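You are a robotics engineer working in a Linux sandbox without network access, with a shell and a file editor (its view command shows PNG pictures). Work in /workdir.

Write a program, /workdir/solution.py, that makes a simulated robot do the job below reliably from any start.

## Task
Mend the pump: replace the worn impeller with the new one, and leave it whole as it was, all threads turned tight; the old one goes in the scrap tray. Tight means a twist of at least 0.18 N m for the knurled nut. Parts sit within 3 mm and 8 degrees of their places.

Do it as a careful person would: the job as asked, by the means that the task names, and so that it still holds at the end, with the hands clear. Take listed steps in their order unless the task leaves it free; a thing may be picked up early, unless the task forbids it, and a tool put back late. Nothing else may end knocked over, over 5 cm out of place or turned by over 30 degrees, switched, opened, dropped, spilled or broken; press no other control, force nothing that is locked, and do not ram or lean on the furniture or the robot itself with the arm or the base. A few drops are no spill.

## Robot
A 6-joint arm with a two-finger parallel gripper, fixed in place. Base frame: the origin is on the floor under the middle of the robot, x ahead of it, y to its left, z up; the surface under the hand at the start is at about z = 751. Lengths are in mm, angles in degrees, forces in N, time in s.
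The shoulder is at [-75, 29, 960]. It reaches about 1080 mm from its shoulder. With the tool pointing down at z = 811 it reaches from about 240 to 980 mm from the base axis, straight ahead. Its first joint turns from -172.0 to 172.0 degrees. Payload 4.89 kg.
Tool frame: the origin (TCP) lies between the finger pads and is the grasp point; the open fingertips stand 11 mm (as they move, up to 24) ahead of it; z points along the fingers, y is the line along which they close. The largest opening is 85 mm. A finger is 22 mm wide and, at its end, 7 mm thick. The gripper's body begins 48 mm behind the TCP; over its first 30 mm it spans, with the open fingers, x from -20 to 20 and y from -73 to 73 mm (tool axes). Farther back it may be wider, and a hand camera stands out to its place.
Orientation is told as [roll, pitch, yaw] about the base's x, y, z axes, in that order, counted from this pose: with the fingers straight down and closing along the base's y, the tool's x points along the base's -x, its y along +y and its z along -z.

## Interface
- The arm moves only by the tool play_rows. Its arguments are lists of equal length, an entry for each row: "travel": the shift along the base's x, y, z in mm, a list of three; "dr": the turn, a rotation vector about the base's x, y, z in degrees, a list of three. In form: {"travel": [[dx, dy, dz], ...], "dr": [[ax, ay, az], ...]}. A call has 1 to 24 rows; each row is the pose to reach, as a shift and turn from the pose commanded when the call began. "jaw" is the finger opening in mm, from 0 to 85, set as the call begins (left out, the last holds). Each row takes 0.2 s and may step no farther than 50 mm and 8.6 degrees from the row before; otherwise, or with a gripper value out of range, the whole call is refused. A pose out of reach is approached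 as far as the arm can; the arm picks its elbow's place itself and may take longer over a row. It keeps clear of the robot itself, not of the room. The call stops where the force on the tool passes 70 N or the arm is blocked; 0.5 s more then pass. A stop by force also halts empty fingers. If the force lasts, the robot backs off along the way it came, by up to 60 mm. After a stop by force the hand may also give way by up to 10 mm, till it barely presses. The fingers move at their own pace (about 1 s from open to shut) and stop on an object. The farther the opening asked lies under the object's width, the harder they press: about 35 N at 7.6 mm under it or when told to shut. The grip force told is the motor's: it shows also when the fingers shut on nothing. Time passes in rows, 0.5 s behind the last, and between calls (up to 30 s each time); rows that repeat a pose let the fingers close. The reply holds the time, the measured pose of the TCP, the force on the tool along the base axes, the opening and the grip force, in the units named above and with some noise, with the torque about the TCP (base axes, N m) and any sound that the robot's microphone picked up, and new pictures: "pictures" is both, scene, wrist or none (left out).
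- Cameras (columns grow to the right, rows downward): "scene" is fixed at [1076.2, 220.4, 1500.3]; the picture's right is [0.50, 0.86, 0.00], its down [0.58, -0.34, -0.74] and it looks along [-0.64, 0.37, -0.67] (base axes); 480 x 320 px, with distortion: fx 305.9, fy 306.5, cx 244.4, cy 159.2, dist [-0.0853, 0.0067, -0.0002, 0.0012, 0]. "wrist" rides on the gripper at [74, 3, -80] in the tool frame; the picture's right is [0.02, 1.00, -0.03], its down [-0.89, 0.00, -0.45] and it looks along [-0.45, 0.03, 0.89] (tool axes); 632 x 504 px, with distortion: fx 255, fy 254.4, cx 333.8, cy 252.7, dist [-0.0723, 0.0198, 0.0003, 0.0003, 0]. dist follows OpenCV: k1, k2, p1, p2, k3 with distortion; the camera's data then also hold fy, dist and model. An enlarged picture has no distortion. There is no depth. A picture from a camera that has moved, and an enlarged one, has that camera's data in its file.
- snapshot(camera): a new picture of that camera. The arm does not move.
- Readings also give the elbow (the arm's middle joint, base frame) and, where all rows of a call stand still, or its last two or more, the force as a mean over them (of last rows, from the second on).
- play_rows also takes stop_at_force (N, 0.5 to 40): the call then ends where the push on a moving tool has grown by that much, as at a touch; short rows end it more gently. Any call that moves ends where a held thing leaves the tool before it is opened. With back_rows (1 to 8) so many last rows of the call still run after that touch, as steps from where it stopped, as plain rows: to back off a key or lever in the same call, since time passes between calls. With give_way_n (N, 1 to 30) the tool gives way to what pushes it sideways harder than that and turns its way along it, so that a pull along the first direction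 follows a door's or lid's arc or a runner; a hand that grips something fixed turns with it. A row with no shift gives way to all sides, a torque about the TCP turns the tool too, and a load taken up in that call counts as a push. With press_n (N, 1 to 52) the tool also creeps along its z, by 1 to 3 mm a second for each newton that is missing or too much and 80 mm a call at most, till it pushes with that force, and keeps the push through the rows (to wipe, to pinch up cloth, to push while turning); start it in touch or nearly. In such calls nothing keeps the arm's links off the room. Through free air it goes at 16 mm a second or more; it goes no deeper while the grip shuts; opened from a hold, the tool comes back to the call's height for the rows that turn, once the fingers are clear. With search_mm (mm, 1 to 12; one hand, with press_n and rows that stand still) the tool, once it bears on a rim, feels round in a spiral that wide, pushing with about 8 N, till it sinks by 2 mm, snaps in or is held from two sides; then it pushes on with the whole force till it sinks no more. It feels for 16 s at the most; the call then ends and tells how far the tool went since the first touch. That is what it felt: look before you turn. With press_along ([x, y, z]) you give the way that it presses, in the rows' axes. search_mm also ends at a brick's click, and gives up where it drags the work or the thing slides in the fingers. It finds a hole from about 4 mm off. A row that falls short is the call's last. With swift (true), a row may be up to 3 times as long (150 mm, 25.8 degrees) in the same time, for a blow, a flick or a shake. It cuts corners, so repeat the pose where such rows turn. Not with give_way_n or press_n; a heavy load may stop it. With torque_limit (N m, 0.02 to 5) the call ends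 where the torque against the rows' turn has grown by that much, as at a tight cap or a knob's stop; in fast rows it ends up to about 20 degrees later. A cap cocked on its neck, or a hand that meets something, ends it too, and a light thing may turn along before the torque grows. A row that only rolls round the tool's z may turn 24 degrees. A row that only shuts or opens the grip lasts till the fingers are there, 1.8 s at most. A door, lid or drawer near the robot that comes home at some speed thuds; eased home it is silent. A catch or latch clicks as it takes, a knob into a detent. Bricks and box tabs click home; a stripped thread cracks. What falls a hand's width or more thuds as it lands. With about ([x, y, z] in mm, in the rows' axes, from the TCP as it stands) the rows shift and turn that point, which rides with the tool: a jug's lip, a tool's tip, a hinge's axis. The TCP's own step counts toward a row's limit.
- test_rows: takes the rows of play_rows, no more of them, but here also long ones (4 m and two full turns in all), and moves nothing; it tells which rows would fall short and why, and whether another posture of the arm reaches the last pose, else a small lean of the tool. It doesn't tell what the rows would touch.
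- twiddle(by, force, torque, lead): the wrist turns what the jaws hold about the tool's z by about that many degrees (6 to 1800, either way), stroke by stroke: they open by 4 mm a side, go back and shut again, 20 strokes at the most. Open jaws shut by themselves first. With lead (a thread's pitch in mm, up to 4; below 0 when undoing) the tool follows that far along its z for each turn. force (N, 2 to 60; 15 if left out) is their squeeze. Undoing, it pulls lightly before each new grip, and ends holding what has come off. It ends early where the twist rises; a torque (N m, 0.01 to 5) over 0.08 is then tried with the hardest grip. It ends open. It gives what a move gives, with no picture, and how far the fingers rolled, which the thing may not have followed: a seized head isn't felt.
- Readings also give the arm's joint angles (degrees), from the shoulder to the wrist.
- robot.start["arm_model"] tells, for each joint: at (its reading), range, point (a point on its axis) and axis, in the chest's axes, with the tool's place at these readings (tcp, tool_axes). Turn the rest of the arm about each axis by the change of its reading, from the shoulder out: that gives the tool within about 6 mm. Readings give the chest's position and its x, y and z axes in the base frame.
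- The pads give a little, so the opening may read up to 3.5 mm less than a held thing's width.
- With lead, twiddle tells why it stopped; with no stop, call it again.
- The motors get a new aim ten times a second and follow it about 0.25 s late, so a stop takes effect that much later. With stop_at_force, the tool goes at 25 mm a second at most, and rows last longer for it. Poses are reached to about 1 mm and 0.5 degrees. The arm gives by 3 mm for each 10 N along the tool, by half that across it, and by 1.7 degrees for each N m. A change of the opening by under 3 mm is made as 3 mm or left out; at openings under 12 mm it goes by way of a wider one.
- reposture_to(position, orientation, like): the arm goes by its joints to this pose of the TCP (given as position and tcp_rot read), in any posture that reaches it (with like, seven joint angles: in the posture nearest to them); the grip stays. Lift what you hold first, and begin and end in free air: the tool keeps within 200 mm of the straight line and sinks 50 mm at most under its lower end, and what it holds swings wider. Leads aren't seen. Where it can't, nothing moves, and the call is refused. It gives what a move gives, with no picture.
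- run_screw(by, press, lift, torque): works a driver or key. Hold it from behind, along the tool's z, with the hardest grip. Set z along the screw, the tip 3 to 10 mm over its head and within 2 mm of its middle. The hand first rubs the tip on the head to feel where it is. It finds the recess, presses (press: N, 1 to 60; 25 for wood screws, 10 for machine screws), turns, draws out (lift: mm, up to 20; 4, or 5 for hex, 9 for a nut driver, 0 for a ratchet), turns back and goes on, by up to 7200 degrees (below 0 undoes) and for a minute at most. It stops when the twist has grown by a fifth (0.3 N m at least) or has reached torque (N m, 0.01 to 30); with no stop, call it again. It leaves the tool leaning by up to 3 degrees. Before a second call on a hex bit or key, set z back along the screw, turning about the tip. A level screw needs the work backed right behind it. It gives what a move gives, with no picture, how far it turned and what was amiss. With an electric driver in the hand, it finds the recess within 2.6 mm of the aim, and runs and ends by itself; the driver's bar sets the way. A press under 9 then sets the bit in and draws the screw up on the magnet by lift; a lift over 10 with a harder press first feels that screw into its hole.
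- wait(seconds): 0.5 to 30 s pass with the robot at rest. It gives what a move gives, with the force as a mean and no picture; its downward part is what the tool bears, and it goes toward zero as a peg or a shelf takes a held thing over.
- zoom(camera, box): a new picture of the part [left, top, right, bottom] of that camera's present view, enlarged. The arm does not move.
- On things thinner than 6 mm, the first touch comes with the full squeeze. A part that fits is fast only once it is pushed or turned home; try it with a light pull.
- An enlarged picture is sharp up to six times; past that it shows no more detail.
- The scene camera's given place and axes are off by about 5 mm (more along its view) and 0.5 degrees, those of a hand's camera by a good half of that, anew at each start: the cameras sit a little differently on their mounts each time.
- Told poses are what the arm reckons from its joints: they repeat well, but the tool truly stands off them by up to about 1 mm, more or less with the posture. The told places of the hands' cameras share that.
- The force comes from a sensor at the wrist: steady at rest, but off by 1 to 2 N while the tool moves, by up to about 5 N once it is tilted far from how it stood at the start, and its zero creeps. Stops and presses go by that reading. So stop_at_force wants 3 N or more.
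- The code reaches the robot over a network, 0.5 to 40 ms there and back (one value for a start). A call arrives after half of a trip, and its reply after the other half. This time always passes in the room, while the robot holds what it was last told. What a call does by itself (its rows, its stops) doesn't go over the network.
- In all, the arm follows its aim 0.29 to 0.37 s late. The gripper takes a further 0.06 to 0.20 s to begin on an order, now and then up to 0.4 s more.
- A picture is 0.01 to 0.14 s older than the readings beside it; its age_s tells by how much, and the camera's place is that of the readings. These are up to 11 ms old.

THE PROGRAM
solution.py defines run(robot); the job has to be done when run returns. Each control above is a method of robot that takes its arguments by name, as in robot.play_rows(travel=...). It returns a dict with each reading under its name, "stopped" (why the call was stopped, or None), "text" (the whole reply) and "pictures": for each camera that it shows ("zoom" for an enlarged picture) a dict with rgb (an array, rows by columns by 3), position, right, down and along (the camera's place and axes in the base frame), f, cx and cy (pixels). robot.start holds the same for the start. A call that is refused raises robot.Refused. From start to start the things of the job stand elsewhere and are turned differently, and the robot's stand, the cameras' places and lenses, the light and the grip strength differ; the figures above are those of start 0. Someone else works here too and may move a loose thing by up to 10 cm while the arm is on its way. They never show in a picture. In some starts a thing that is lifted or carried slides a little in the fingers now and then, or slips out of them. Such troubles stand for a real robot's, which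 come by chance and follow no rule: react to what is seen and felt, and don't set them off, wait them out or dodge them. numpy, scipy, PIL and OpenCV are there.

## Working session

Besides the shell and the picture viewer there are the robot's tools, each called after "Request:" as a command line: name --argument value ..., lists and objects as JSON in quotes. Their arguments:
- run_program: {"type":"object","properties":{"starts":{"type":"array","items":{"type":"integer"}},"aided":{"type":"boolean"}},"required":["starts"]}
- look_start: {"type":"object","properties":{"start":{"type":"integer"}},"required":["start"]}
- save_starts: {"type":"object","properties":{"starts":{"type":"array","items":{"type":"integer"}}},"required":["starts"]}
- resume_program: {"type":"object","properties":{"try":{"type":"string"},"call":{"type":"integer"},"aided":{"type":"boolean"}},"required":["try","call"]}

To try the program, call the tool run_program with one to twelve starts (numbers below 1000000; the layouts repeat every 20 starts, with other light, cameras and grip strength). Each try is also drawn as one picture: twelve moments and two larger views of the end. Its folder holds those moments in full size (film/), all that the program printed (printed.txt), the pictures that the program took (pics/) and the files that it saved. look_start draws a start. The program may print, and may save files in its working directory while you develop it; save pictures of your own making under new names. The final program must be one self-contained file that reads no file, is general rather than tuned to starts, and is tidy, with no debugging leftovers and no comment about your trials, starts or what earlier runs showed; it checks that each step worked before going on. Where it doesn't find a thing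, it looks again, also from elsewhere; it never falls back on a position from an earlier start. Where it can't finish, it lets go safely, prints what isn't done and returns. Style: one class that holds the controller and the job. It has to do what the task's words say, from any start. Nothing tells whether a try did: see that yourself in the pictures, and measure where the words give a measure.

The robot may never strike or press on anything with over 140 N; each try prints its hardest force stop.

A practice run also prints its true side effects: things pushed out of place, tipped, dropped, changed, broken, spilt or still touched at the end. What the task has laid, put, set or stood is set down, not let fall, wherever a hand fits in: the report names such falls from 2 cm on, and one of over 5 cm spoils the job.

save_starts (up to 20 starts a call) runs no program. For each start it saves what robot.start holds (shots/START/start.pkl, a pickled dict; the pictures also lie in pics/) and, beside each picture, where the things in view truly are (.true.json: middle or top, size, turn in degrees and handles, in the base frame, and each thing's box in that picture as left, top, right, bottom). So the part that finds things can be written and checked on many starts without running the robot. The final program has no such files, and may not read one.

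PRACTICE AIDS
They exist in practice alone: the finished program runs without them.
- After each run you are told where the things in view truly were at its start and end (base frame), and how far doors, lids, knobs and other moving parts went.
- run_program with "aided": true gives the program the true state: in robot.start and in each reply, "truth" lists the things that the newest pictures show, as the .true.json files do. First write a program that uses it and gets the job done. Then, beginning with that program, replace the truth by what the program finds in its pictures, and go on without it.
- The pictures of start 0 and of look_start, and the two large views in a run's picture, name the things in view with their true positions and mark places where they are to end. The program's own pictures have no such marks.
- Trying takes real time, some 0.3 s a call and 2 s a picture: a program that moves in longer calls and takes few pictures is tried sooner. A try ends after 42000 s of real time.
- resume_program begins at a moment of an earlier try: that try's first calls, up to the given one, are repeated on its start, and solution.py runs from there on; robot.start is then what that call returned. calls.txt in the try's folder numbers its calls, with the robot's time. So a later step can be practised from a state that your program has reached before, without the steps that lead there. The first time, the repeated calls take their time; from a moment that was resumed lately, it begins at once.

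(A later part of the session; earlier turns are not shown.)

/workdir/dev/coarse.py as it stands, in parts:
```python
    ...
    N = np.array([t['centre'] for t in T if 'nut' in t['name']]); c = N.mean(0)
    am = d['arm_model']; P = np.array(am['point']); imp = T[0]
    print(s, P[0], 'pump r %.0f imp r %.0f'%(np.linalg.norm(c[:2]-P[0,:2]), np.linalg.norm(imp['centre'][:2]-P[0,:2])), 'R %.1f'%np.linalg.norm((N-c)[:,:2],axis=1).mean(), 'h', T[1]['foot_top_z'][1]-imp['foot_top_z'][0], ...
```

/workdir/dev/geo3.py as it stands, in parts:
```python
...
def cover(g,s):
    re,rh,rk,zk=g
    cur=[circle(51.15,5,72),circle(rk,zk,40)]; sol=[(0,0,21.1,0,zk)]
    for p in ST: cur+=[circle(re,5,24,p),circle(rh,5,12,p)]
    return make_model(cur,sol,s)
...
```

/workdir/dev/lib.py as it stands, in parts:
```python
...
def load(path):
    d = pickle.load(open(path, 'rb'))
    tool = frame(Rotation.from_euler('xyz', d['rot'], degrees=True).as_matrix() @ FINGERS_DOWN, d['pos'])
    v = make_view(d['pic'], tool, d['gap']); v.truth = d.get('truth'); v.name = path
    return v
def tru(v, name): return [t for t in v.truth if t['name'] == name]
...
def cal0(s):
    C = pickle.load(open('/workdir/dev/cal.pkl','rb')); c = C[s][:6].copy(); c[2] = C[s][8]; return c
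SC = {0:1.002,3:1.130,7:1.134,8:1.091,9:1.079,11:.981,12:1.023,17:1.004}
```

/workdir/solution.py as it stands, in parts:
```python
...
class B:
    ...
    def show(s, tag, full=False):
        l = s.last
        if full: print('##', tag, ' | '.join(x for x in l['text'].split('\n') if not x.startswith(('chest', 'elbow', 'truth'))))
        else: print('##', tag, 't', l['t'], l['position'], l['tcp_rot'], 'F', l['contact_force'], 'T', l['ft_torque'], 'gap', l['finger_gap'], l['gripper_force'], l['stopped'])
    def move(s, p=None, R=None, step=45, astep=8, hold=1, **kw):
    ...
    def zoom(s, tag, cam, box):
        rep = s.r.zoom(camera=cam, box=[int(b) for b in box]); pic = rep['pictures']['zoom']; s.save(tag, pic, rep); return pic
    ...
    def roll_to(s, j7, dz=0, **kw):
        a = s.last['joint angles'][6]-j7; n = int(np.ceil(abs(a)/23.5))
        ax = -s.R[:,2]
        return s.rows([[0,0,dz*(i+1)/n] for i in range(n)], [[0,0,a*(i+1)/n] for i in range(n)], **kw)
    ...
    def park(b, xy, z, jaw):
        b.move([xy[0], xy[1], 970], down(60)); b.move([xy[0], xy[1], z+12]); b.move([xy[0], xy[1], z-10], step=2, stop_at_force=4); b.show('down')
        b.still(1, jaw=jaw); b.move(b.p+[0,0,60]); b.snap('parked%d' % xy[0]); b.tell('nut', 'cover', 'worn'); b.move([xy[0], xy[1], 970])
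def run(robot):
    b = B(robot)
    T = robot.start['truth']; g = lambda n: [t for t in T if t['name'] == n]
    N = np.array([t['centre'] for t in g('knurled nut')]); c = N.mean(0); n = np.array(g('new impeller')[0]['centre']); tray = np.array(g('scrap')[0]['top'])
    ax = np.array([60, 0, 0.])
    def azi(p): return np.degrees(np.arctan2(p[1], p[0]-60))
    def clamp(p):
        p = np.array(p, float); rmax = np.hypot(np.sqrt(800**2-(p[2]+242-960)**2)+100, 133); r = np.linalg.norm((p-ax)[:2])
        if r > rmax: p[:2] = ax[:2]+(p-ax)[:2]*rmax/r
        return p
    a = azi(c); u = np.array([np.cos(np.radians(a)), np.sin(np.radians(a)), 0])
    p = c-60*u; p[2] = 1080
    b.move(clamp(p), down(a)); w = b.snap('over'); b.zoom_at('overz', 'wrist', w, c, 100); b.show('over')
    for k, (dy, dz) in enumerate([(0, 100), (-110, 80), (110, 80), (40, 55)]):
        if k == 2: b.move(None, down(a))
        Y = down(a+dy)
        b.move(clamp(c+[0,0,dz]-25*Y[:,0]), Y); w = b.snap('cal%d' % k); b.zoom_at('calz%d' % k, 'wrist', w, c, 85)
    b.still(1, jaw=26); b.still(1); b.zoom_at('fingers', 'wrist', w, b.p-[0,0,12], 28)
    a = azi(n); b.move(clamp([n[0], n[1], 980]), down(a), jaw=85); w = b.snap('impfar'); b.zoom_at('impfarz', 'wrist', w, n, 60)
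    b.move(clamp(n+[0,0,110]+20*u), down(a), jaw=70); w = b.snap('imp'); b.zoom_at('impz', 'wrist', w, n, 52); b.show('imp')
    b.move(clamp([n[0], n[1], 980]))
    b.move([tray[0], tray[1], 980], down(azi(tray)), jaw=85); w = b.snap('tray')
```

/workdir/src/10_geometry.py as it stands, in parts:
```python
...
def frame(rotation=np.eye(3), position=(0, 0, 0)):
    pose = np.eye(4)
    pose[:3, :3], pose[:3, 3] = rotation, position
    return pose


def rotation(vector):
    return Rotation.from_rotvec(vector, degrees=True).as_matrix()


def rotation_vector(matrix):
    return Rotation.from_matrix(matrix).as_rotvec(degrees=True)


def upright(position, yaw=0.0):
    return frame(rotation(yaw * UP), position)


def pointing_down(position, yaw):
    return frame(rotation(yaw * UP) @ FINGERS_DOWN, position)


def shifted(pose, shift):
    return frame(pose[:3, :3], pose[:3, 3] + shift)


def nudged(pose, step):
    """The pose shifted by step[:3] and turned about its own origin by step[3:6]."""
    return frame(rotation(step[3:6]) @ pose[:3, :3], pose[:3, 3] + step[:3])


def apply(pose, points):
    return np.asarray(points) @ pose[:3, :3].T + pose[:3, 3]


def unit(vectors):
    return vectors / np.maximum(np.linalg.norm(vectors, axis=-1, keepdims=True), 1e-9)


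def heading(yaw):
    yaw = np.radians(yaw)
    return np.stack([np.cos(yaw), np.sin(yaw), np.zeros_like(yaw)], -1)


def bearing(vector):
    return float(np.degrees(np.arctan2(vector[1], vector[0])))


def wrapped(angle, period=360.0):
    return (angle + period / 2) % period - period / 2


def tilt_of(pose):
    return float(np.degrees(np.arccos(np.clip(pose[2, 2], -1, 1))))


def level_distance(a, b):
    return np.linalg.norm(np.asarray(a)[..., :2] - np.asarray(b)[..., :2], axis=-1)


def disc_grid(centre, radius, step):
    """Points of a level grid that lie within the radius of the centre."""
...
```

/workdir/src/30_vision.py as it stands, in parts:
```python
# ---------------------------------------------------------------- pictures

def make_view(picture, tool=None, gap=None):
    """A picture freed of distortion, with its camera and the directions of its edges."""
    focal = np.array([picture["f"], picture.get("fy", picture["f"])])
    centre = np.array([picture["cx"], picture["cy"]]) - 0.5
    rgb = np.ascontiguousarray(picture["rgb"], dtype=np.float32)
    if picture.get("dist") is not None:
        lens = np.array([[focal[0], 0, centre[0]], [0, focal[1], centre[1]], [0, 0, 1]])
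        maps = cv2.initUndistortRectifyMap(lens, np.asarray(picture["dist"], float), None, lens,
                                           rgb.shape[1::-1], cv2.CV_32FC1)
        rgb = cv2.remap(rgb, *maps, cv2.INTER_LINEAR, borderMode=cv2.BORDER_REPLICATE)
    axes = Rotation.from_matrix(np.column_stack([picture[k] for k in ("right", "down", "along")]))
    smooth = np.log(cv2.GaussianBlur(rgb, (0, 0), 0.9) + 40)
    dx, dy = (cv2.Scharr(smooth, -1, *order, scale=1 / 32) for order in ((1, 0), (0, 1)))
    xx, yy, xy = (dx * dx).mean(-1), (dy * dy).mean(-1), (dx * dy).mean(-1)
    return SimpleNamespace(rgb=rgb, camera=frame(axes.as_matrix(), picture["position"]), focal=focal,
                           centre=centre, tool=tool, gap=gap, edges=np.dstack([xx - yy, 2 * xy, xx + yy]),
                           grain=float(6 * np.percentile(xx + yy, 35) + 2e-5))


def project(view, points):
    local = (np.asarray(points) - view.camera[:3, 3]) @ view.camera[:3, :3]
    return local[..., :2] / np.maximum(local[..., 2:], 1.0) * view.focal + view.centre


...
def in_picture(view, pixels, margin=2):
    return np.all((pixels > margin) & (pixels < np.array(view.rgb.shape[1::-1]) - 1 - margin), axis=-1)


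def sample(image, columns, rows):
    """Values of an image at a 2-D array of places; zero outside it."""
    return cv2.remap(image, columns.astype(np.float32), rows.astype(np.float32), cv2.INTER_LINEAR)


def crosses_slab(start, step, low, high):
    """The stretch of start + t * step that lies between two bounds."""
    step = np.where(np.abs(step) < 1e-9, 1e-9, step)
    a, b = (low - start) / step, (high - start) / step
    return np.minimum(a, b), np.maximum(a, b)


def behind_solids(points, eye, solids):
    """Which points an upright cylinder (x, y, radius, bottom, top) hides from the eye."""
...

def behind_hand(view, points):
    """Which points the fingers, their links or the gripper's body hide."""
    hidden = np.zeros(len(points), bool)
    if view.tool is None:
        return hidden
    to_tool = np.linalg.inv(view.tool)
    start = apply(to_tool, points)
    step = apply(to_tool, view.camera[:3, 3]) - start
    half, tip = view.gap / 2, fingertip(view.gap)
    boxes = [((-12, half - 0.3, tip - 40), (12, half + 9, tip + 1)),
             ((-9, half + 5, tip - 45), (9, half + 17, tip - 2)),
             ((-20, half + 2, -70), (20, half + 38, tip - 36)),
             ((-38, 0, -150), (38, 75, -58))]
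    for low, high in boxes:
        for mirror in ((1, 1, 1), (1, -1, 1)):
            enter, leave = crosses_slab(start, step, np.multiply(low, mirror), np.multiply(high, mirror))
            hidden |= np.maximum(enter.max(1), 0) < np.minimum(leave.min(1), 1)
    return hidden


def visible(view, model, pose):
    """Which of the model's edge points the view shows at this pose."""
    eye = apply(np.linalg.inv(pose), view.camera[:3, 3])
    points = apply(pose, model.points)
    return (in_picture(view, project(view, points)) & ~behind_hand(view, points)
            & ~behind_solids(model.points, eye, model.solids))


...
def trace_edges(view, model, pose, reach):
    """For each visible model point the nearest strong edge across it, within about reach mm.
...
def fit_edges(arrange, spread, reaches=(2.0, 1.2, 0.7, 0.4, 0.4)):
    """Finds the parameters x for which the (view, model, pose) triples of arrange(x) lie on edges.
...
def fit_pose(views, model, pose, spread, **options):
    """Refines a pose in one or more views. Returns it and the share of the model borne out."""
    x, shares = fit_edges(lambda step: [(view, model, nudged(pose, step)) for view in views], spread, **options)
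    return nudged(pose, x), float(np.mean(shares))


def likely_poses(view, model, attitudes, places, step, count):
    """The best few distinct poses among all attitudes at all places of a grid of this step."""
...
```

View /workdir/pics/m.png

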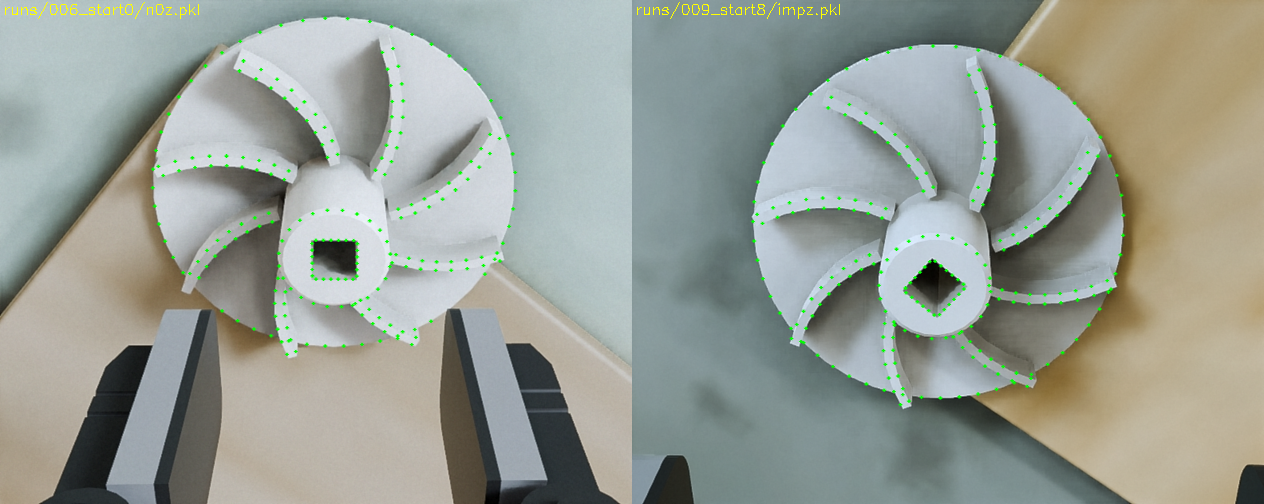

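```bash
cd /workdir; cat > src/00_head.py <<'EOF'
"""Replaces a sump pump's worn impeller.

The three knurled nuts and the cover are taken off and laid on the table, the worn impeller goes
into the scrap tray, the new one is pressed onto the square shaft, and cover and nuts go back on.
Every part is found, and measured again in the fingers, by fitting a model of its edges to the
wrist camera's pictures. Lengths are in mm, angles in degrees, forces in N and twists in N m.
"""
from itertools import product
from types import SimpleNamespace

import cv2
import numpy as np
from scipy.optimize import least_squares
from scipy.spatial.transform import Rotation

EOF
cat > src/20_models.py <<'EOF'
# ---------------------------------------------------------------- shapes
# The pump and its parts share one scale, which is measured; these are their sizes at scale 1.
# A part's origin is the middle of its underside, the pump's the middle of its housing's rim.

STUDS = 60 * heading(np.array([90.0, 210.0, 330.0]))
STUD_TOP = 20.2
HOUSING_RADIUS = 51.1
HOUSING_HEIGHT = 109.4
OUTLET_BEARING = 20.0
PLATE = 5.0
KNOB_RADIUS, KNOB_TOP = 21.0, 28.4
NUT_RADIUS, NUT_COLLAR, NUT_TOP = 12.8, 4.6, 16.15
THREAD_PITCH, THREAD_LENGTH = 1.0, 7.0
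DISC_RADIUS, VANE_TOP, HUB_RADIUS, HUB_TOP = 38.25, 10.55, 10.3, 28.6
SHAFT_FOOT, SHAFT_LENGTH = -17.0, 21.0
ROUGH_TABLE_HEIGHT, BOARD_THICKNESS, TRAY_FLOOR, TRAY_RIM = 751.0, 9.0, 4.0, 22.0


def fingertip(gap):
    """How far the fingertips stand ahead of the TCP at this opening."""
    return np.sqrt(56.8 ** 2 - (gap / 2 - 5.4) ** 2) - 32.7


def hand_boxes(gap):
    """Opposite corners of boxes round the fingers, their links and the body, in the tool's frame."""
    half, tip = gap / 2, fingertip(gap)
    boxes = np.array([((-12, half - 0.3, tip - 40), (12, half + 8, tip)),
                      ((-8, half + 5, tip - 45), (8, half + 16, tip - 8)),
                      ((-20, half + 2, -70), (20, max(half + 32, 62), tip - 42)),
                      ((-40, 0, -150), (40, 45, -58))])
    return np.concatenate([boxes, boxes * (1, -1, 1)])


def hand_points(gap):
    """Points all over the hand and its camera, in the tool's frame."""
    boxes = [*hand_boxes(gap), ((40, -22, -120), (100, 22, -62)), ((-72, -22, -130), (-40, 22, -62))]
    shares = np.array(list(product(np.linspace(0, 1, 4), repeat=3)))
    return np.concatenate([low + shares * np.subtract(high, low) for low, high in boxes])


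def circle(radius, z, count, centre=(0, 0)):
    angles = (np.arange(count) + 0.5) * 360 / count
    return radius * heading(angles) + (centre[0], centre[1], z), heading(angles + 90)


def line(start, end, count):
    start, end = np.asarray(start, float), np.asarray(end, float)
    shares = (np.arange(count)[:, None] + 0.5) / count
    return start + shares * (end - start), np.tile(unit(end - start), (count, 1))


def make_model(curves, solids=(), scale=1.0):
    """Edge points with their tangents, and the upright cylinders that may hide them."""
    points, tangents = (np.concatenate(column) for column in zip(*curves))
    return SimpleNamespace(points=points * scale, tangents=tangents, solids=np.array(solids) * scale)


def pads_model(gap):
    """The bright side faces of the two finger pads, in the tool's frame."""
    curves = []
    for side in (1, -1):
        inner, outer = side * (gap / 2 + 1.57), side * (gap / 2 + 6.67)
        curves += [line((11, y, -12), (11, y, 18), 16) for y in (inner, outer)]
        curves += [line((11, inner + side, z), (11, outer - side, z), 12) for z in (-13.85, 20.15)]
    return make_model(curves)


def nut_model(scale):
    curves = [circle(NUT_RADIUS, NUT_TOP, 44), circle(3.05, NUT_TOP, 20), circle(NUT_RADIUS, NUT_COLLAR, 36)]
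    return make_model(curves, [(0, 0, NUT_RADIUS, NUT_COLLAR, NUT_TOP)], scale)


def bore_edges():
    corners = 4.13 * np.sqrt(2) * heading(45.0 + 90 * np.arange(5)) + HUB_TOP * UP
    return [line(a, b, 7) for a, b in zip(corners, corners[1:])]


def impeller_model(scale):
    def vane(shares, yaw):
        return (10.5 + 26.5 * shares[:, None]) * heading(yaw - 0.7 + 31.8 * shares) + VANE_TOP * UP

    curves = [circle(DISC_RADIUS, 2.6, 56), circle(HUB_RADIUS, HUB_TOP - 0.7, 20), *bore_edges()]
    shares = np.linspace(0.1, 0.92, 6)
    for yaw in range(0, 360, 45):
        points = vane(shares, yaw)
        along = unit(vane(shares + 0.01, yaw) - points)
        curves += [(points + side * np.cross(along, UP), along) for side in (1.05, -1.05)]
    return make_model(curves, [(0, 0, HUB_RADIUS, 0, HUB_TOP - 0.7), (0, 0, DISC_RADIUS, 0, 2.6)], scale)


def cover_shape():
    curves = [circle(HOUSING_RADIUS, PLATE, 90), circle(KNOB_RADIUS, KNOB_TOP, 24)]
    solids = [(0, 0, HOUSING_RADIUS, 0, PLATE), (0, 0, KNOB_RADIUS, 0, KNOB_TOP)]
    return curves, solids + [(x, y, 10.8, 0, PLATE) for x, y, _ in STUDS]


def cover_model(scale):
    curves, solids = cover_shape()
    for stud in STUDS:
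        curves += [circle(10.8, PLATE, 24, stud), circle(3.64, PLATE, 10, stud)]
    return make_model(curves, solids, scale)


def closed_pump_model(scale, lifts):
    """The pump with its cover on; lifts tells how far each nut is off its seat (None: no nut)."""
    curves, solids = cover_shape()
    for stud, lift in zip(STUDS, lifts):
        if lift is None:
            curves += [circle(10.8, PLATE, 30, stud), circle(1.9, STUD_TOP, 8, stud)]
            solids.append((stud[0], stud[1], 3, 0, STUD_TOP))
        else:
            top = PLATE + lift + NUT_TOP
            curves += [circle(NUT_RADIUS, top, 36, stud), circle(3.05, top, 16, stud)]
            solids.append((stud[0], stud[1], NUT_RADIUS, 0, top))
    return make_model(curves, solids, scale)


def open_pump_model(scale):
    curves = [circle(radius, 0, 44) for radius in (HOUSING_RADIUS, 47.85, 44.4, 42.6)]
    for stud in STUDS:
        curves += [circle(9.85, 0, 30, stud), circle(1.9, STUD_TOP, 8, stud)]
    return make_model(curves, [(x, y, 3, -1, STUD_TOP) for x, y, _ in STUDS], scale)


def stud_model(scale, towards_eye):
    """The outline of one stud above the cover, as seen from a direction."""
    side = 2.85 * unit(np.cross(towards_eye, UP))
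    flanks = [line(s + (PLATE + 1) * UP, s + (STUD_TOP - 1.5) * UP, 12) for s in (side, -side)]
    return make_model([circle(1.9, STUD_TOP, 16), circle(2.85, STUD_TOP - 1.0, 16), *flanks], (), scale)


def make_part(name, kind, scale):
    """A part: its model, where it is pinched (height, width, depth in the fingers) and its state."""
    model, radius, top, width, pinch, depth, period, grip_yaws = {
        "nut": (nut_model, NUT_RADIUS, NUT_TOP, 2 * NUT_RADIUS, 10.4, 6.4, 0, range(0, 360, 15)),
        "cover": (cover_model, 71.0, KNOB_TOP, 2 * KNOB_RADIUS, 18.0, 10.0, 120, range(30, 360, 60)),
        "impeller": (impeller_model, DISC_RADIUS, HUB_TOP, 2 * HUB_RADIUS, 20.4, 8.4, 90, range(0, 360, 45)),
    }[kind]
    return SimpleNamespace(name=name, kind=kind, model=model(scale), radius=radius * scale, top=top * scale,
                           width=width * scale, pinch=pinch * scale, depth=depth * scale, period=period,
                           grip_yaws=grip_yaws, pose=None, on_pump=False, lift=0.0)


EOF
python3 - <<'EOF'
import re
p='src/30_vision.py'; s=open(p).read()
a=s.index('def behind_hand'); b=s.index('def visible')
s=s[:a]+'''def behind_hand(view, points):
    """Which points the gripper, or the part that it holds, hides."""
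    hidden = np.zeros(len(points), bool)
    if view.tool is None:
        return hidden
    to_tool = np.linalg.inv(view.tool)
    start = apply(to_tool, points)
    step = apply(to_tool, view.camera[:3, 3]) - start
    for low, high in hand_boxes(view.gap):
        enter, leave = crosses_slab(start, step, low, high)
        hidden |= np.maximum(enter.max(1), 0) < np.minimum(leave.min(1), 1)
    for pose, solids in view.screens:
        to_screen = np.linalg.inv(pose)
        hidden |= behind_solids(apply(to_screen, points), apply(to_screen, view.camera[:3, 3]), solids)
    return hidden


'''+s[b:]
s=s.replace("centre=centre, tool=tool, gap=gap, edges=np.dstack([xx - yy, 2 * xy, xx + yy]),\n","centre=centre, tool=tool, gap=gap, screens=[],\n                           edges=np.dstack([xx - yy, 2 * xy, xx + yy]),\n")
s=s.replace('''def project(view''','''def altered(view, **changes):
    return SimpleNamespace(**{**vars(view), **changes})


def remounted(view, error):
    """The view with its camera shifted and turned on its bracket."""
    return altered(view, camera=view.tool @ nudged(np.linalg.inv(view.tool) @ view.camera, error))


def project(view''')
s+='''def best_fit(view, model, guess, radius, spread, yaws=(0,), rises=(0,), step=1.5):
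    """Searches round a guessed pose and refines the likeliest finds. Returns a pose and its share."""
    places = np.concatenate([disc_grid(guess[:3, 3] + rise * UP, radius, step) for rise in rises])
    attitudes = [guess[:3, :3] @ rotation(yaw * UP) for yaw in yaws]
    reaches = (step, 0.7 * step, 0.7, 0.4, 0.4)
    fits = [fit_pose([view], model, pose, spread, reaches=reaches)
            for pose in likely_poses(view, model, attitudes, places, step, 3)]
    return max(fits, key=lambda fit: fit[1], default=(guess, 0.0))


def colours_at(view, points):
    """The picture's colours at a 2-D array of points; black outside it."""
    pixels = project(view, points)
    return sample(view.rgb, pixels[..., 0], pixels[..., 1])


def blueness(rgb):
    return np.clip(((rgb[..., 2] - rgb[..., 0]) / (rgb[..., 2] + rgb[..., 0] + 20) - 0.08) / 0.2, 0, 1)


def redness(rgb):
    return np.log((rgb[..., 0] + 8) / (rgb[..., 1] + 8))


def level_map(centre, half, step):
    """A square level grid of points, as a 2-D array."""
    x, y = np.meshgrid(*[np.arange(-half, half + 1, step, dtype=float)] * 2)
    return centre + np.stack([x, y, np.zeros_like(x)], -1)


def pump_candidates(view, count):
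    """Places where a view from the side shows a dark top over a blue rim, a pale body and a blue foot."""
    places = level_map((ROUGH_TABLE_HEIGHT + BOARD_THICKNESS) * UP, 1000, 8)
    towards = view.camera[:3, 3] - places
    facing = np.degrees(np.arctan2(towards[..., 1], towards[..., 0]))
    light = np.percentile(view.rgb.max(-1), 75)

    def darkness(rgb):
        return np.clip((0.62 - rgb.max(-1) / light) / 0.2, 0, 1) * (1 - blueness(rgb))

    def arc(measure, radius, z, span):
        return np.mean([measure(colours_at(view, places + radius * heading(facing + angle) + z * UP))
                        for angle in np.linspace(-span, span, 9)], 0)

    scores = np.max([arc(darkness, 36 * s, 115 * s, 160) * arc(blueness, 52 * s, 98 * s, 70)
                     * (1 - arc(blueness, 46 * s, 50 * s, 50)) * arc(blueness, 56 * s, 12 * s, 70)
                     for s in (1.0, 1.1)], 0)
    scores *= np.abs(level_distance(places, (0, 0)) - 675) < 375
    found = []
    while len(found) < count and scores.max() > 0.03:
        found.append(places[np.unravel_index(scores.argmax(), scores.shape)])
        scores[level_distance(places, found[-1]) < 120] = 0
    return found


def red_tray(view, centre):
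    """The middle and the narrower width of the tray's rim, sought in the level plane round centre."""
    step = 2
    points = level_map(centre, 330, step)
    red = redness(colours_at(view, points)) - np.median(redness(view.rgb)) > 0.45
    red = cv2.morphologyEx(red.astype(np.uint8), cv2.MORPH_OPEN, np.ones((2, 2), np.uint8))
    red = cv2.morphologyEx(red, cv2.MORPH_CLOSE, np.ones((5, 5), np.uint8))
    trays = []
    for outline in cv2.findContours(red, cv2.RETR_EXTERNAL, cv2.CHAIN_APPROX_SIMPLE)[0]:
        middle, sides, _ = cv2.minAreaRect(outline)
        filled = cv2.contourArea(cv2.convexHull(outline)) / max(sides[0] * sides[1], 1)
        if 95 < step * min(sides) and step * max(sides) < 170 and filled > 0.8:
            trays.append((points[0, 0] + step * np.append(middle, 0), step * min(sides)))
    return min(trays, key=lambda tray: level_distance(tray[0], centre), default=None)


def clutter_map(view, points, likely_bare):
    """For a level map of points: how unlike bare table each looks, from 0 to 1."""
    flat = points.reshape(-1, 3)
    shown = (in_picture(view, project(view, flat)) & ~behind_hand(view, flat)).reshape(points.shape[:2])
    colour = np.log(cv2.GaussianBlur(colours_at(view, points), (0, 0), 1.0) + 10)
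    light = colour.mean(-1)
    tint = colour - light[..., None]
    table = likely_bare & shown
    off_tint = np.linalg.norm(tint - np.median(tint[table], 0), axis=-1)
    off_light = np.abs(light - np.median(light[table]))
    unlike = np.maximum((off_tint - 0.035) / 0.05, (off_light - 0.45) / 0.4)
    return np.where(shown, np.clip(unlike, 0, 1), 0.5).astype(np.float32)


'''
open(p,'w').write(s)
EOF
cat > src/40_job.py <<'EOF'
# ---------------------------------------------------------------- the job

FOUND = 0.42            # share of a model's edges that a picture has to bear out
SNUG, TIGHT = 0.17, 0.26
WRIST_SWING = 160.0
UPRIGHT_SPREAD = (3, 3, 3, 0.01, 0.01, 3)
FREE_SPREAD = (3, 3, 3, 4, 4, 4)


class PumpRepair:
    """Controller and job. A step that goes wrong raises RuntimeError and is begun again."""

    def __init__(self, robot):
        self.robot = robot
        self.reading = robot.start
        self.arm = self.measure_arm(robot.start)
        self.mount_error = np.zeros(6)
        self.scale = 1.0
        self.pump = self.seat = self.tray = None
        self.table = ROUGH_TABLE_HEIGHT
        self.nuts, self.parts = [], []
        self.cover = self.worn = self.new = None
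        self.held = self.in_hand = None

    # ------------------------------------------------------------ arm

    @staticmethod
    def measure_arm(start):
        model = start["arm_model"]
        points, axes, tcp = (np.array(model[key], float) for key in ("point", "axis", "tcp"))
        links = np.cross([points[3] - points[1], points[4] - points[3]], axes[1])
        return SimpleNamespace(shoulder=points[0] + start["chest position"],
                               length=np.linalg.norm(links, axis=1).sum(),
                               sideways=abs((tcp - points[0]) @ axes[1]),
                               wrist=abs((points[6] - points[5]) @ axes[5]),
                               hand=abs((tcp - points[5]) @ axes[6]))

    @property
    def tool(self):
        turn = Rotation.from_euler("xyz", self.reading["tcp_rot"], degrees=True)
        return frame(turn.as_matrix() @ FINGERS_DOWN, self.reading["position"])

    @property
    def wrist_angle(self):
        return self.reading["joint angles"][-1]

    def outward_yaw(self, position):
        """The hand's yaw at which its last joint is centred; the camera then faces away from the robot."""
        offset = position - self.arm.shoulder
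        return bearing(offset) - np.degrees(np.arcsin(min(self.arm.sideways / np.hypot(*offset[:2]), 1)))

    def wrist_angle_at(self, pose):
        return wrapped(self.outward_yaw(pose[:3, 3]) - bearing(pose[:3, 1]) + 90)

    def spare_reach(self, pose):
        wrist = pose[:3, 3] - self.arm.hand * pose[:3, 2]
        along_wrist = unit(np.cross(pose[:3, 2], heading(self.outward_yaw(wrist) + 90)))
        return self.arm.length - 8 - np.linalg.norm(wrist - self.arm.wrist * along_wrist - self.arm.shoulder)

    def within_reach(self, pose):
        """The pose, drawn in towards the robot as far as is needed."""
        inward = -heading(bearing(pose[:3, 3] - self.arm.shoulder))
        for _ in range(150):
            if self.spare_reach(pose) >= 0:
                break
            pose = shifted(pose, 3 * inward)
        return pose

    def play(self, shifts, turns, **options):
        """Plays rows and tells whether a touch or twist that was asked for stopped them."""
        self.reading = self.robot.play_rows(travel=np.asarray(shifts, float).tolist(),
                                            dr=np.asarray(turns, float).tolist(), **options)
        stopped = self.reading["stopped"]
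        if self.held:
            self.held.pose = self.tool @ self.in_hand
            if self.reading["finger_gap"] < 0.4 * self.held.width:
                part, self.held = self.held, None
                raise RuntimeError(f"the {part.name} slipped out of the fingers")
        if stopped and not options.keys() & {"stop_at_force", "torque_limit", "press_n"}:
            raise RuntimeError(f"the arm was stopped ({stopped})")
        return bool(stopped)

    def rest(self, rows=1, **options):
        return self.play(np.zeros((rows, 3)), np.zeros((rows, 3)), **options)

    def move(self, goal, step=35.0, **options):
        """Goes straight to a pose, step mm a row at most, and tells whether it was stopped."""
        start = self.tool
        shift, turn = goal[:3, 3] - start[:3, 3], rotation_vector(goal[:3, :3] @ start[:3, :3].T)
        count = int(np.ceil(max(np.linalg.norm(shift) / step, np.linalg.norm(turn) / 8, 1)))
        for done in range(0, count, 24):
            shares = np.arange(1, min(24, count - done) + 1)[:, None] / count
            if self.play(shares * shift, shares * turn, **options):
                return True
        return False

    def settle(self, goal):
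        """Works off what a move in free air has fallen short by."""
        for _ in range(3):
            error = np.linalg.inv(goal) @ self.tool
            if np.linalg.norm(error[:3, 3]) < 0.45 and np.linalg.norm(rotation_vector(error[:3, :3])) < 0.5:
                return
            self.move(goal, step=10)

    def feel_to(self, goal, step=2.0, force=5):
        """Moves gently to a pose and tells whether the hand touched something first."""
        return self.move(goal, step=step, stop_at_force=force)

    def rise(self, height, step=10.0):
        self.move(self.within_reach(shifted(self.tool, height * UP)), step=step)

    def roll(self, angle, advance=0.0, step=23.0, **options):
        """Turns about the tool's z (clockwise from above if positive) while advancing along it."""
        axis, count = self.tool[:3, 2], int(np.ceil(abs(angle) / step))
        for done in range(0, count, 24):
            shares = np.arange(1, min(24, count - done) + 1)[:, None] / count
            if self.play(shares * advance * axis, shares * angle * axis, **options):
                return True
        return False

    def clear_height(self):
        """The TCP's height at which the hand and what it holds pass over the pump."""
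        if self.pump is None:
            return ROUGH_TABLE_HEIGHT + 330
        return self.pump[2, 3] + KNOB_TOP * self.scale + 50

    def travel(self, goal):
        """Goes up, across and down to a pose."""
        height = max(self.clear_height(), goal[2, 3])
        swing = self.wrist_angle_at(goal) - self.wrist_angle
        if level_distance(goal[:3, 3], self.tool[:3, 3]) > 30 or abs(swing) > 30:
            if self.tool[2, 3] < self.clear_height() - 5:
                self.rise(self.clear_height() - self.tool[2, 3], step=30)
            if abs(swing) > 70:
                self.roll(np.clip(self.wrist_angle_at(goal), -165, 165) - self.wrist_angle)
            self.swing_round(goal)
            if goal[2, 3] < height - 5:
                self.move(self.within_reach(shifted(goal, (height - goal[2, 3]) * UP)))
        self.move(goal, step=25)

    def swing_round(self, goal):
        """Turns the whole arm until a straight line to the goal keeps well off the robot."""
        pivot = frame(position=self.arm.shoulder)
        angle = bearing(goal[:3, 3] - self.arm.shoulder) - bearing(self.tool[:3, 3] - self.arm.shoulder)
        for _ in range(int(abs(angle) // 50)):
            self.move(pivot @ upright((0, 0, 0), np.copysign(45, angle)) @ np.linalg.inv(pivot) @ self.tool)

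    def set_jaw(self, gap):
        if abs(self.reading["finger_gap"] - gap) > 2:
            self.rest(jaw=float(min(gap, 85)))

    # ------------------------------------------------------------ seeing

    def look(self, centre=None, radius=None):
        """A wrist picture: the whole view, or enlarged on a ball round centre."""
        self.rest()
        if centre is None:
            picture = self.robot.snapshot(camera="wrist")["pictures"]["wrist"]
        else:
            picture = self.robot.zoom(camera="wrist", box=self.zoom_box(centre, radius))["pictures"]["zoom"]
        view = remounted(make_view(picture, self.tool, self.reading["finger_gap"]), self.mount_error)
        if self.held:
            view.screens.append((self.held.pose, self.held.model.solids + (0, 0, 2, -1, 8)))
        return view

    def zoom_box(self, centre, radius):
        start = self.robot.start
        lens = start["pictures"]["wrist"]
        turn = Rotation.from_euler("xyz", start["tcp_rot"], degrees=True).as_matrix()
        as_at_start = apply(frame(turn @ FINGERS_DOWN, start["position"]) @ np.linalg.inv(self.tool), centre)
        offset = as_at_start - lens["position"] - turn @ FINGERS_DOWN @ self.mount_error[:3]
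        depth = max(offset @ lens["along"], 20)
        slope = np.array([offset @ lens["right"], offset @ lens["down"]]) / depth
        square = slope @ slope
        pixel = slope * (1 + lens["dist"][0] * square + lens["dist"][1] * square ** 2) * lens["f"]
        size = np.array(lens["rgb"].shape[1::-1])
        half = size / 2 * np.clip(2 * radius * lens["f"] * np.sqrt(1 + square) / depth / size[1], 1 / 6, 1)
        middle = np.clip(pixel + (lens["cx"], lens["cy"]), half, size - half)
        return [int(round(value)) for value in (*(middle - half), *(middle + half))]

    def hover(self, point, height, back=0.0, turn=0.0):
        """Takes the hand to a height over a point, set back towards the camera's side."""
        yaw = self.outward_yaw(point) + turn
        self.travel(self.within_reach(pointing_down(np.append(point[:2], height) - back * heading(yaw), yaw)))

    def on_pump(self, point):
        return apply(self.pump, np.asarray(point) * self.scale)

    def pump_model(self, changes=(0, 0, 0)):
        if not self.cover.on_pump:
            return open_pump_model(self.scale)
        return closed_pump_model(self.scale, [nut.lift + change if nut.on_pump else None
                                              for nut, change in zip(self.nuts, changes)])

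    def discover_pump(self):
        """Finds the pump roughly: where the scene camera suggests, else anywhere within reach."""
        scene = make_view(self.robot.snapshot(camera="scene")["pictures"]["scene"])
        ahead = bearing(self.tool[:3, 3] - self.arm.shoulder)
        sweep = [self.arm.shoulder + 680 * heading(yaw) for yaw in sorted(range(-120, 121, 20),
                                                                          key=lambda yaw: abs(yaw - ahead))]
        self.set_jaw(85)
        for place, radius in [(p, 70) for p in pump_candidates(scene, 3)] + [(p, 220) for p in sweep]:
            self.hover(place, self.clear_height(), back=-20)
            found = self.pump_in_view(self.look(), place, radius, 4.0)
            found = self.pump_in_view(self.look(found[0][:3, 3], 105), found[0][:3, 3], 12, 2.0)
            if found[1] > FOUND + 0.08:
                return found[0], found[2]
        raise RuntimeError("the pump is nowhere to be seen")

    @staticmethod
    def pump_in_view(view, place, radius, step):
        fits = []
        for scale in np.arange(0.92, 1.21, 0.04):
            guess = upright(np.append(place[:2], ROUGH_TABLE_HEIGHT + BOARD_THICKNESS + HOUSING_HEIGHT * scale))
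            fits.append((*best_fit(view, closed_pump_model(scale, (1, 1, 1)), guess, radius, (4, 4, 8, 0.01, 0.01, 4),
                                   yaws=np.arange(0, 120, 1.25 * step), step=step), scale))
        return max(fits, key=lambda fit: fit[1])

    def survey(self):
        """Measures the pump's place and scale, and how the wrist camera sits, from several sides."""
        self.pump, self.mount_error = None, np.zeros(6)
        self.pump, self.scale = self.discover_pump()
        model, views, poses = closed_pump_model(self.scale, (1, 1, 1)), [], []
        for turn, above in ((0, 90), (-110, 25), (110, 25), (20, 15)):
            self.hover(self.pump[:3, 3], self.clear_height() + above, back=-30, turn=turn)
            views.append(self.look(self.on_pump(12 * UP), 88 * self.scale))
            pose, share = best_fit(views[-1], model, self.pump, 16, UPRIGHT_SPREAD, rises=range(-20, 21, 4), step=2.0)
            if share < FOUND:
                raise RuntimeError("the pump is not where it was seen")
            poses.append(pose)
        self.set_jaw(26)
        lifts = self.calibrate(views, poses, self.look(apply(self.tool, (8, 0, 5)), 32))
        self.turn_to_outlet(views[0])
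        self.table = self.pump[2, 3] - HOUSING_HEIGHT * self.scale - BOARD_THICKNESS
        self.nuts = [make_part(f"{which} nut", "nut", self.scale) for which in ("first", "second", "third")]
        self.cover = make_part("cover", "cover", self.scale)
        self.worn = make_part("worn impeller", "impeller", self.scale)
        self.new = make_part("new impeller", "impeller", self.scale)
        self.parts = [*self.nuts, self.cover, self.worn, self.new]
        for part in self.parts:
            part.on_pump = part is not self.new
        for nut, stud in zip(self.nuts, STUDS):
            nut.stud, nut.lift = stud, float(np.mean(lifts))

    def calibrate(self, views, poses, pads_view):
        """Solves for the camera's mounting error, the pump's pose and scale, and the nuts' lifts."""
        marks = np.vstack([STUDS + (PLATE + NUT_TOP) * UP, -STUDS * 0.85 + PLATE * UP])
        pads = pads_model(pads_view.gap)

        def pump(x):
            return nudged(self.pump, np.array([*x[6:9], 0, 0, x[9]]))

        def mark_misses(x):
            points = apply(pump(x), marks * (self.scale + x[10]))
            misses = [project(remounted(view, x[:6]), points) - project(view, apply(pose, marks * self.scale))
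                      for view, pose in zip(views, poses)]
            return np.concatenate([np.ravel(misses), x[:6] / (4, 4, 0.01, 0.4, 0.4, 0.4)])

        def arrange(change):
            x = rough + change
            model = closed_pump_model(self.scale + x[10], x[11:])
            return [(altered(remounted(pads_view, x[:6]), tool=None), pads, pads_view.tool),
                    *[(remounted(view, x[:6]), model, pump(x)) for view in views]]

        rough = np.append(least_squares(mark_misses, np.zeros(11), loss="soft_l1").x, np.ones(3))
        view, _, tool = arrange(0)[0]
        seen, _ = best_fit(view, pads, tool, 0, (0.3, 0.3, 2, 0.01, 0.01, 0.01), rises=np.arange(-12, 12, 0.5), step=0.7)
        rough[[2, 8]] += np.array([1, -1]) * (seen[2, 3] - tool[2, 3])
        change, shares = fit_edges(arrange, (1, 1, 1, 0.3, 0.3, 0.3, 1, 1, 2, 1, 0.02, 1, 1, 1),
                                   reaches=(1.2, 0.8, 0.5, 0.4, 0.4))
        if min(shares) < FOUND:
            raise RuntimeError("the views of the pump do not agree")
        x = rough + change
        self.mount_error, self.pump, self.scale = x[:6], pump(x), self.scale + x[10]
        return x[11:]

    def turn_to_outlet(self, view):
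        """Of the three turns that the studs allow, takes the one that puts the outlet pipe on blue."""
        pipe = np.array([[radius * heading(OUTLET_BEARING + side) - 10 * UP for radius in (70, 80, 90)]
                         for side in (-4, 0, 4)]) * self.scale
        self.pump = max((self.pump @ upright((0, 0, 0), yaw) for yaw in (0, 120, 240)),
                        key=lambda pose: blueness(colours_at(view, apply(pose, pipe))).mean())

    def sight_pump(self):
        """Measures anew where the pump stands and how high its nuts sit."""
        if not self.held:
            self.set_jaw(max(self.reading["finger_gap"], 40))
        for above, turn in ((0, 0), (110, 0), (110, 70), (110, -70)):
            if above:
                self.hover(self.pump[:3, 3], self.clear_height() + above, back=-50, turn=turn)
                view = self.look()
                pose, share = best_fit(view, self.pump_model(), self.pump, 140, (4, 4, 0.01, 0.01, 0.01, 4),
                                       yaws=range(-60, 60, 4), step=2.5)
                if share < 0.7 * FOUND:
                    continue
                self.pump = pose
            self.hover(self.pump[:3, 3], self.clear_height() + 10, back=-60 if self.held else -35, turn=turn)
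            if self.refit_pump(self.look(self.on_pump(10 * UP), 80 * self.scale)):
                return
        raise RuntimeError("the pump is not to be seen")

    def refit_pump(self, view):
        rough, _ = best_fit(view, self.pump_model(), self.pump, 6, (3, 3, 0.01, 0.01, 0.01, 3), yaws=range(-6, 7, 2))
        x, (share,) = fit_edges(lambda x: [(view, self.pump_model(x[6:]), nudged(rough, x))],
                                (1, 1, 0.01, 0.01, 0.01, 1, 2, 2, 2), reaches=(1.2, 0.8, 0.5, 0.4))
        if share < FOUND:
            return False
        self.pump = nudged(rough, x)
        for nut, change in zip(self.nuts, x[6:]):
            nut.lift += change
        for part in self.parts:
            if part.on_pump:
                part.pose = self.home_of(part)
        return True

    def home_of(self, part):
        """The pose of a part in its place on the pump."""
        if part.kind == "nut":
            return upright(self.on_pump(part.stud + (PLATE + part.lift) * UP))
        if part.kind == "cover":
            return self.pump
        return self.pump @ (frame(position=SHAFT_FOOT * self.scale * UP) if self.seat is None else self.seat)

    def sight(self, part, guess, radius=8, rises=(0,), any_yaw=False):
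        """Looks closely for a part near a guessed pose. Returns its pose, or None."""
        view = self.look(apply(guess, part.top / 2 * UP), part.radius + radius + 4)
        if part is self.held:
            view.screens = []
        yaws = range(0, part.period, 3) if any_yaw else range(-9, 10, 3)
        spread = FREE_SPREAD if part.period else (*FREE_SPREAD[:5], 0.01)
        pose, share = best_fit(view, part.model, guess, radius, spread, yaws if part.period else (0,), rises,
                               step=1.5 if part.period else 1.0)
        if share < FOUND:
            return None
        if part.kind == "impeller":
            disc = apply(pose, circle(25 * self.scale, VANE_TOP * self.scale, 40)[0])
            rgb = np.median(colours_at(view, disc[None, ~behind_hand(view, disc)]), (0, 1))
            if (redness(rgb) > 0.22 or rgb.max() < 70) != (part is self.worn):
                return None
            bore = make_model(bore_edges(), scale=self.scale)
            pose = max((pose @ upright((0, 0, 0), yaw) for yaw in (0, 45)),
                       key=lambda turned: trace_edges(view, bore, turned, 0.7)[3].sum())
        return pose

    def find(self, part):
        """Finds a loose part: where it was last, else from above, there and all round the pump."""
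        self.set_jaw(max(part.width + 24, self.reading["finger_gap"]))
        if part.pose is not None and part.pose[2, 3] < self.table + 30:
            self.hover(part.pose[:3, 3], self.clear_height(), back=-20)
            pose = self.sight(part, part.pose)
            if pose is not None:
                part.pose = pose
                return
        centre = self.pump[:3, 3]
        outward = self.outward_yaw(centre)
        places = [centre + 200 * heading(outward + turn) for turn in (-60, -120, 180, 120, 60, 0)]
        self.set_jaw(85)
        for place in ([] if part.pose is None else [part.pose[:3, 3]]) + places:
            self.hover(place, self.clear_height() + 40, back=-30)
            places = disc_grid(np.append(place[:2], self.table + BOARD_THICKNESS / 2), 170, 2.0)
            yaws = range(0, 45 if part.kind == "impeller" else max(part.period, 1), 5)
            others = [other.pose[:3, 3] for other in self.parts
                      if other is not part and other.kind == part.kind and other.pose is not None]
            for guess in likely_poses(self.look(), part.model, [rotation(yaw * UP) for yaw in yaws], places, 2.0, 5):
                if any(level_distance(guess[:3, 3], other) < 12 for other in others):
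                    continue
                pose = self.sight(part, guess, radius=6, rises=(-5, 0, 5, 10), any_yaw=True)
                if pose is not None:
                    if part.pose is not None and part.period:
                        turn = bearing(part.pose[:3, 0]) - bearing(pose[:3, 0])
                        pose = pose @ upright((0, 0, 0), turn - wrapped(turn, part.period))
                    part.pose = pose
                    return
        raise RuntimeError(f"the {part.name} is nowhere to be seen")

    def find_tray(self):
        """Finds the scrap tray, and measures it from straight above."""
        centre = self.pump[:3, 3]
        around = [centre + 170 * heading(self.outward_yaw(centre) + turn) for turn in (120, 180, -120, 60, -60)]
        rim = self.table + BOARD_THICKNESS + TRAY_RIM
        for place in ([] if self.tray is None else [self.tray[0]]) + around:
            for _ in range(3):
                self.hover(place, self.clear_height() + 40, back=-90 if self.held else -60)
                tray = red_tray(self.look(), np.append(place[:2], rim))
                if tray is None:
                    break
                if level_distance(tray[0], place) < 15:
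                    self.tray = tray
                    return
                place = tray[0]
        raise RuntimeError("the scrap tray is nowhere to be seen")

    def obstacles(self, but):
        """Upright cylinders (x, y, radius, top) round all that is known to stand about, but one part."""
        rim, scale = self.pump[2, 3], self.scale
        things = [(*self.pump[:2, 3], 73 * scale, rim + KNOB_TOP * scale)]
        things += [(*self.on_pump(radius * heading(OUTLET_BEARING))[:2], 17 * scale, rim) for radius in (72, 93)]
        things += [(*part.pose[:2, 3], part.radius, part.pose[2, 3] + part.top) for part in self.parts
                   if part is not but and part.pose is not None and not part.on_pump]
        if self.tray is not None and but is not self.worn:
            things.append((*self.tray[0][:2], 0.68 * self.tray[1], self.tray[0][2]))
        return things

    def free_spot(self, part):
        """Looks for bare table near the pump, on the robot's side, with room for a part and the hand."""
        centre = np.append(self.pump[:2, 3], self.table)
        inward = -heading(bearing(centre - self.arm.shoulder))
        self.hover(centre + 100 * inward, self.clear_height() + 70)
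        step = 4
        points = level_map(centre, 420, step)
        distance = level_distance(points, centre)
        near_side = (points - centre) @ inward > 0.25 * distance
        clutter = clutter_map(self.look(), points, near_side & (distance > 130) & (distance < 280))
        for x, y, radius, _ in self.obstacles(part):
            clutter[level_distance(points, (x, y)) < radius + 5] = 3
        cost = np.abs(distance - 190) / 1000 + 10 * ~(near_side & (distance > 170) & (distance < 320))
        for room, weight in ((max(part.radius + 15, 45), 4), (max(part.radius + 35, 65), 0.5)):
            disc = cv2.getStructuringElement(cv2.MORPH_ELLIPSE, (2 * int(room / step) + 1,) * 2)
            cost += weight * cv2.filter2D(clutter, -1, disc / disc.sum())
        return points[np.unravel_index(cost.argmin(), cost.shape)]

    # ------------------------------------------------------------ handling

    def clearance(self, pose, gap, part):
        points = apply(pose, hand_points(gap))
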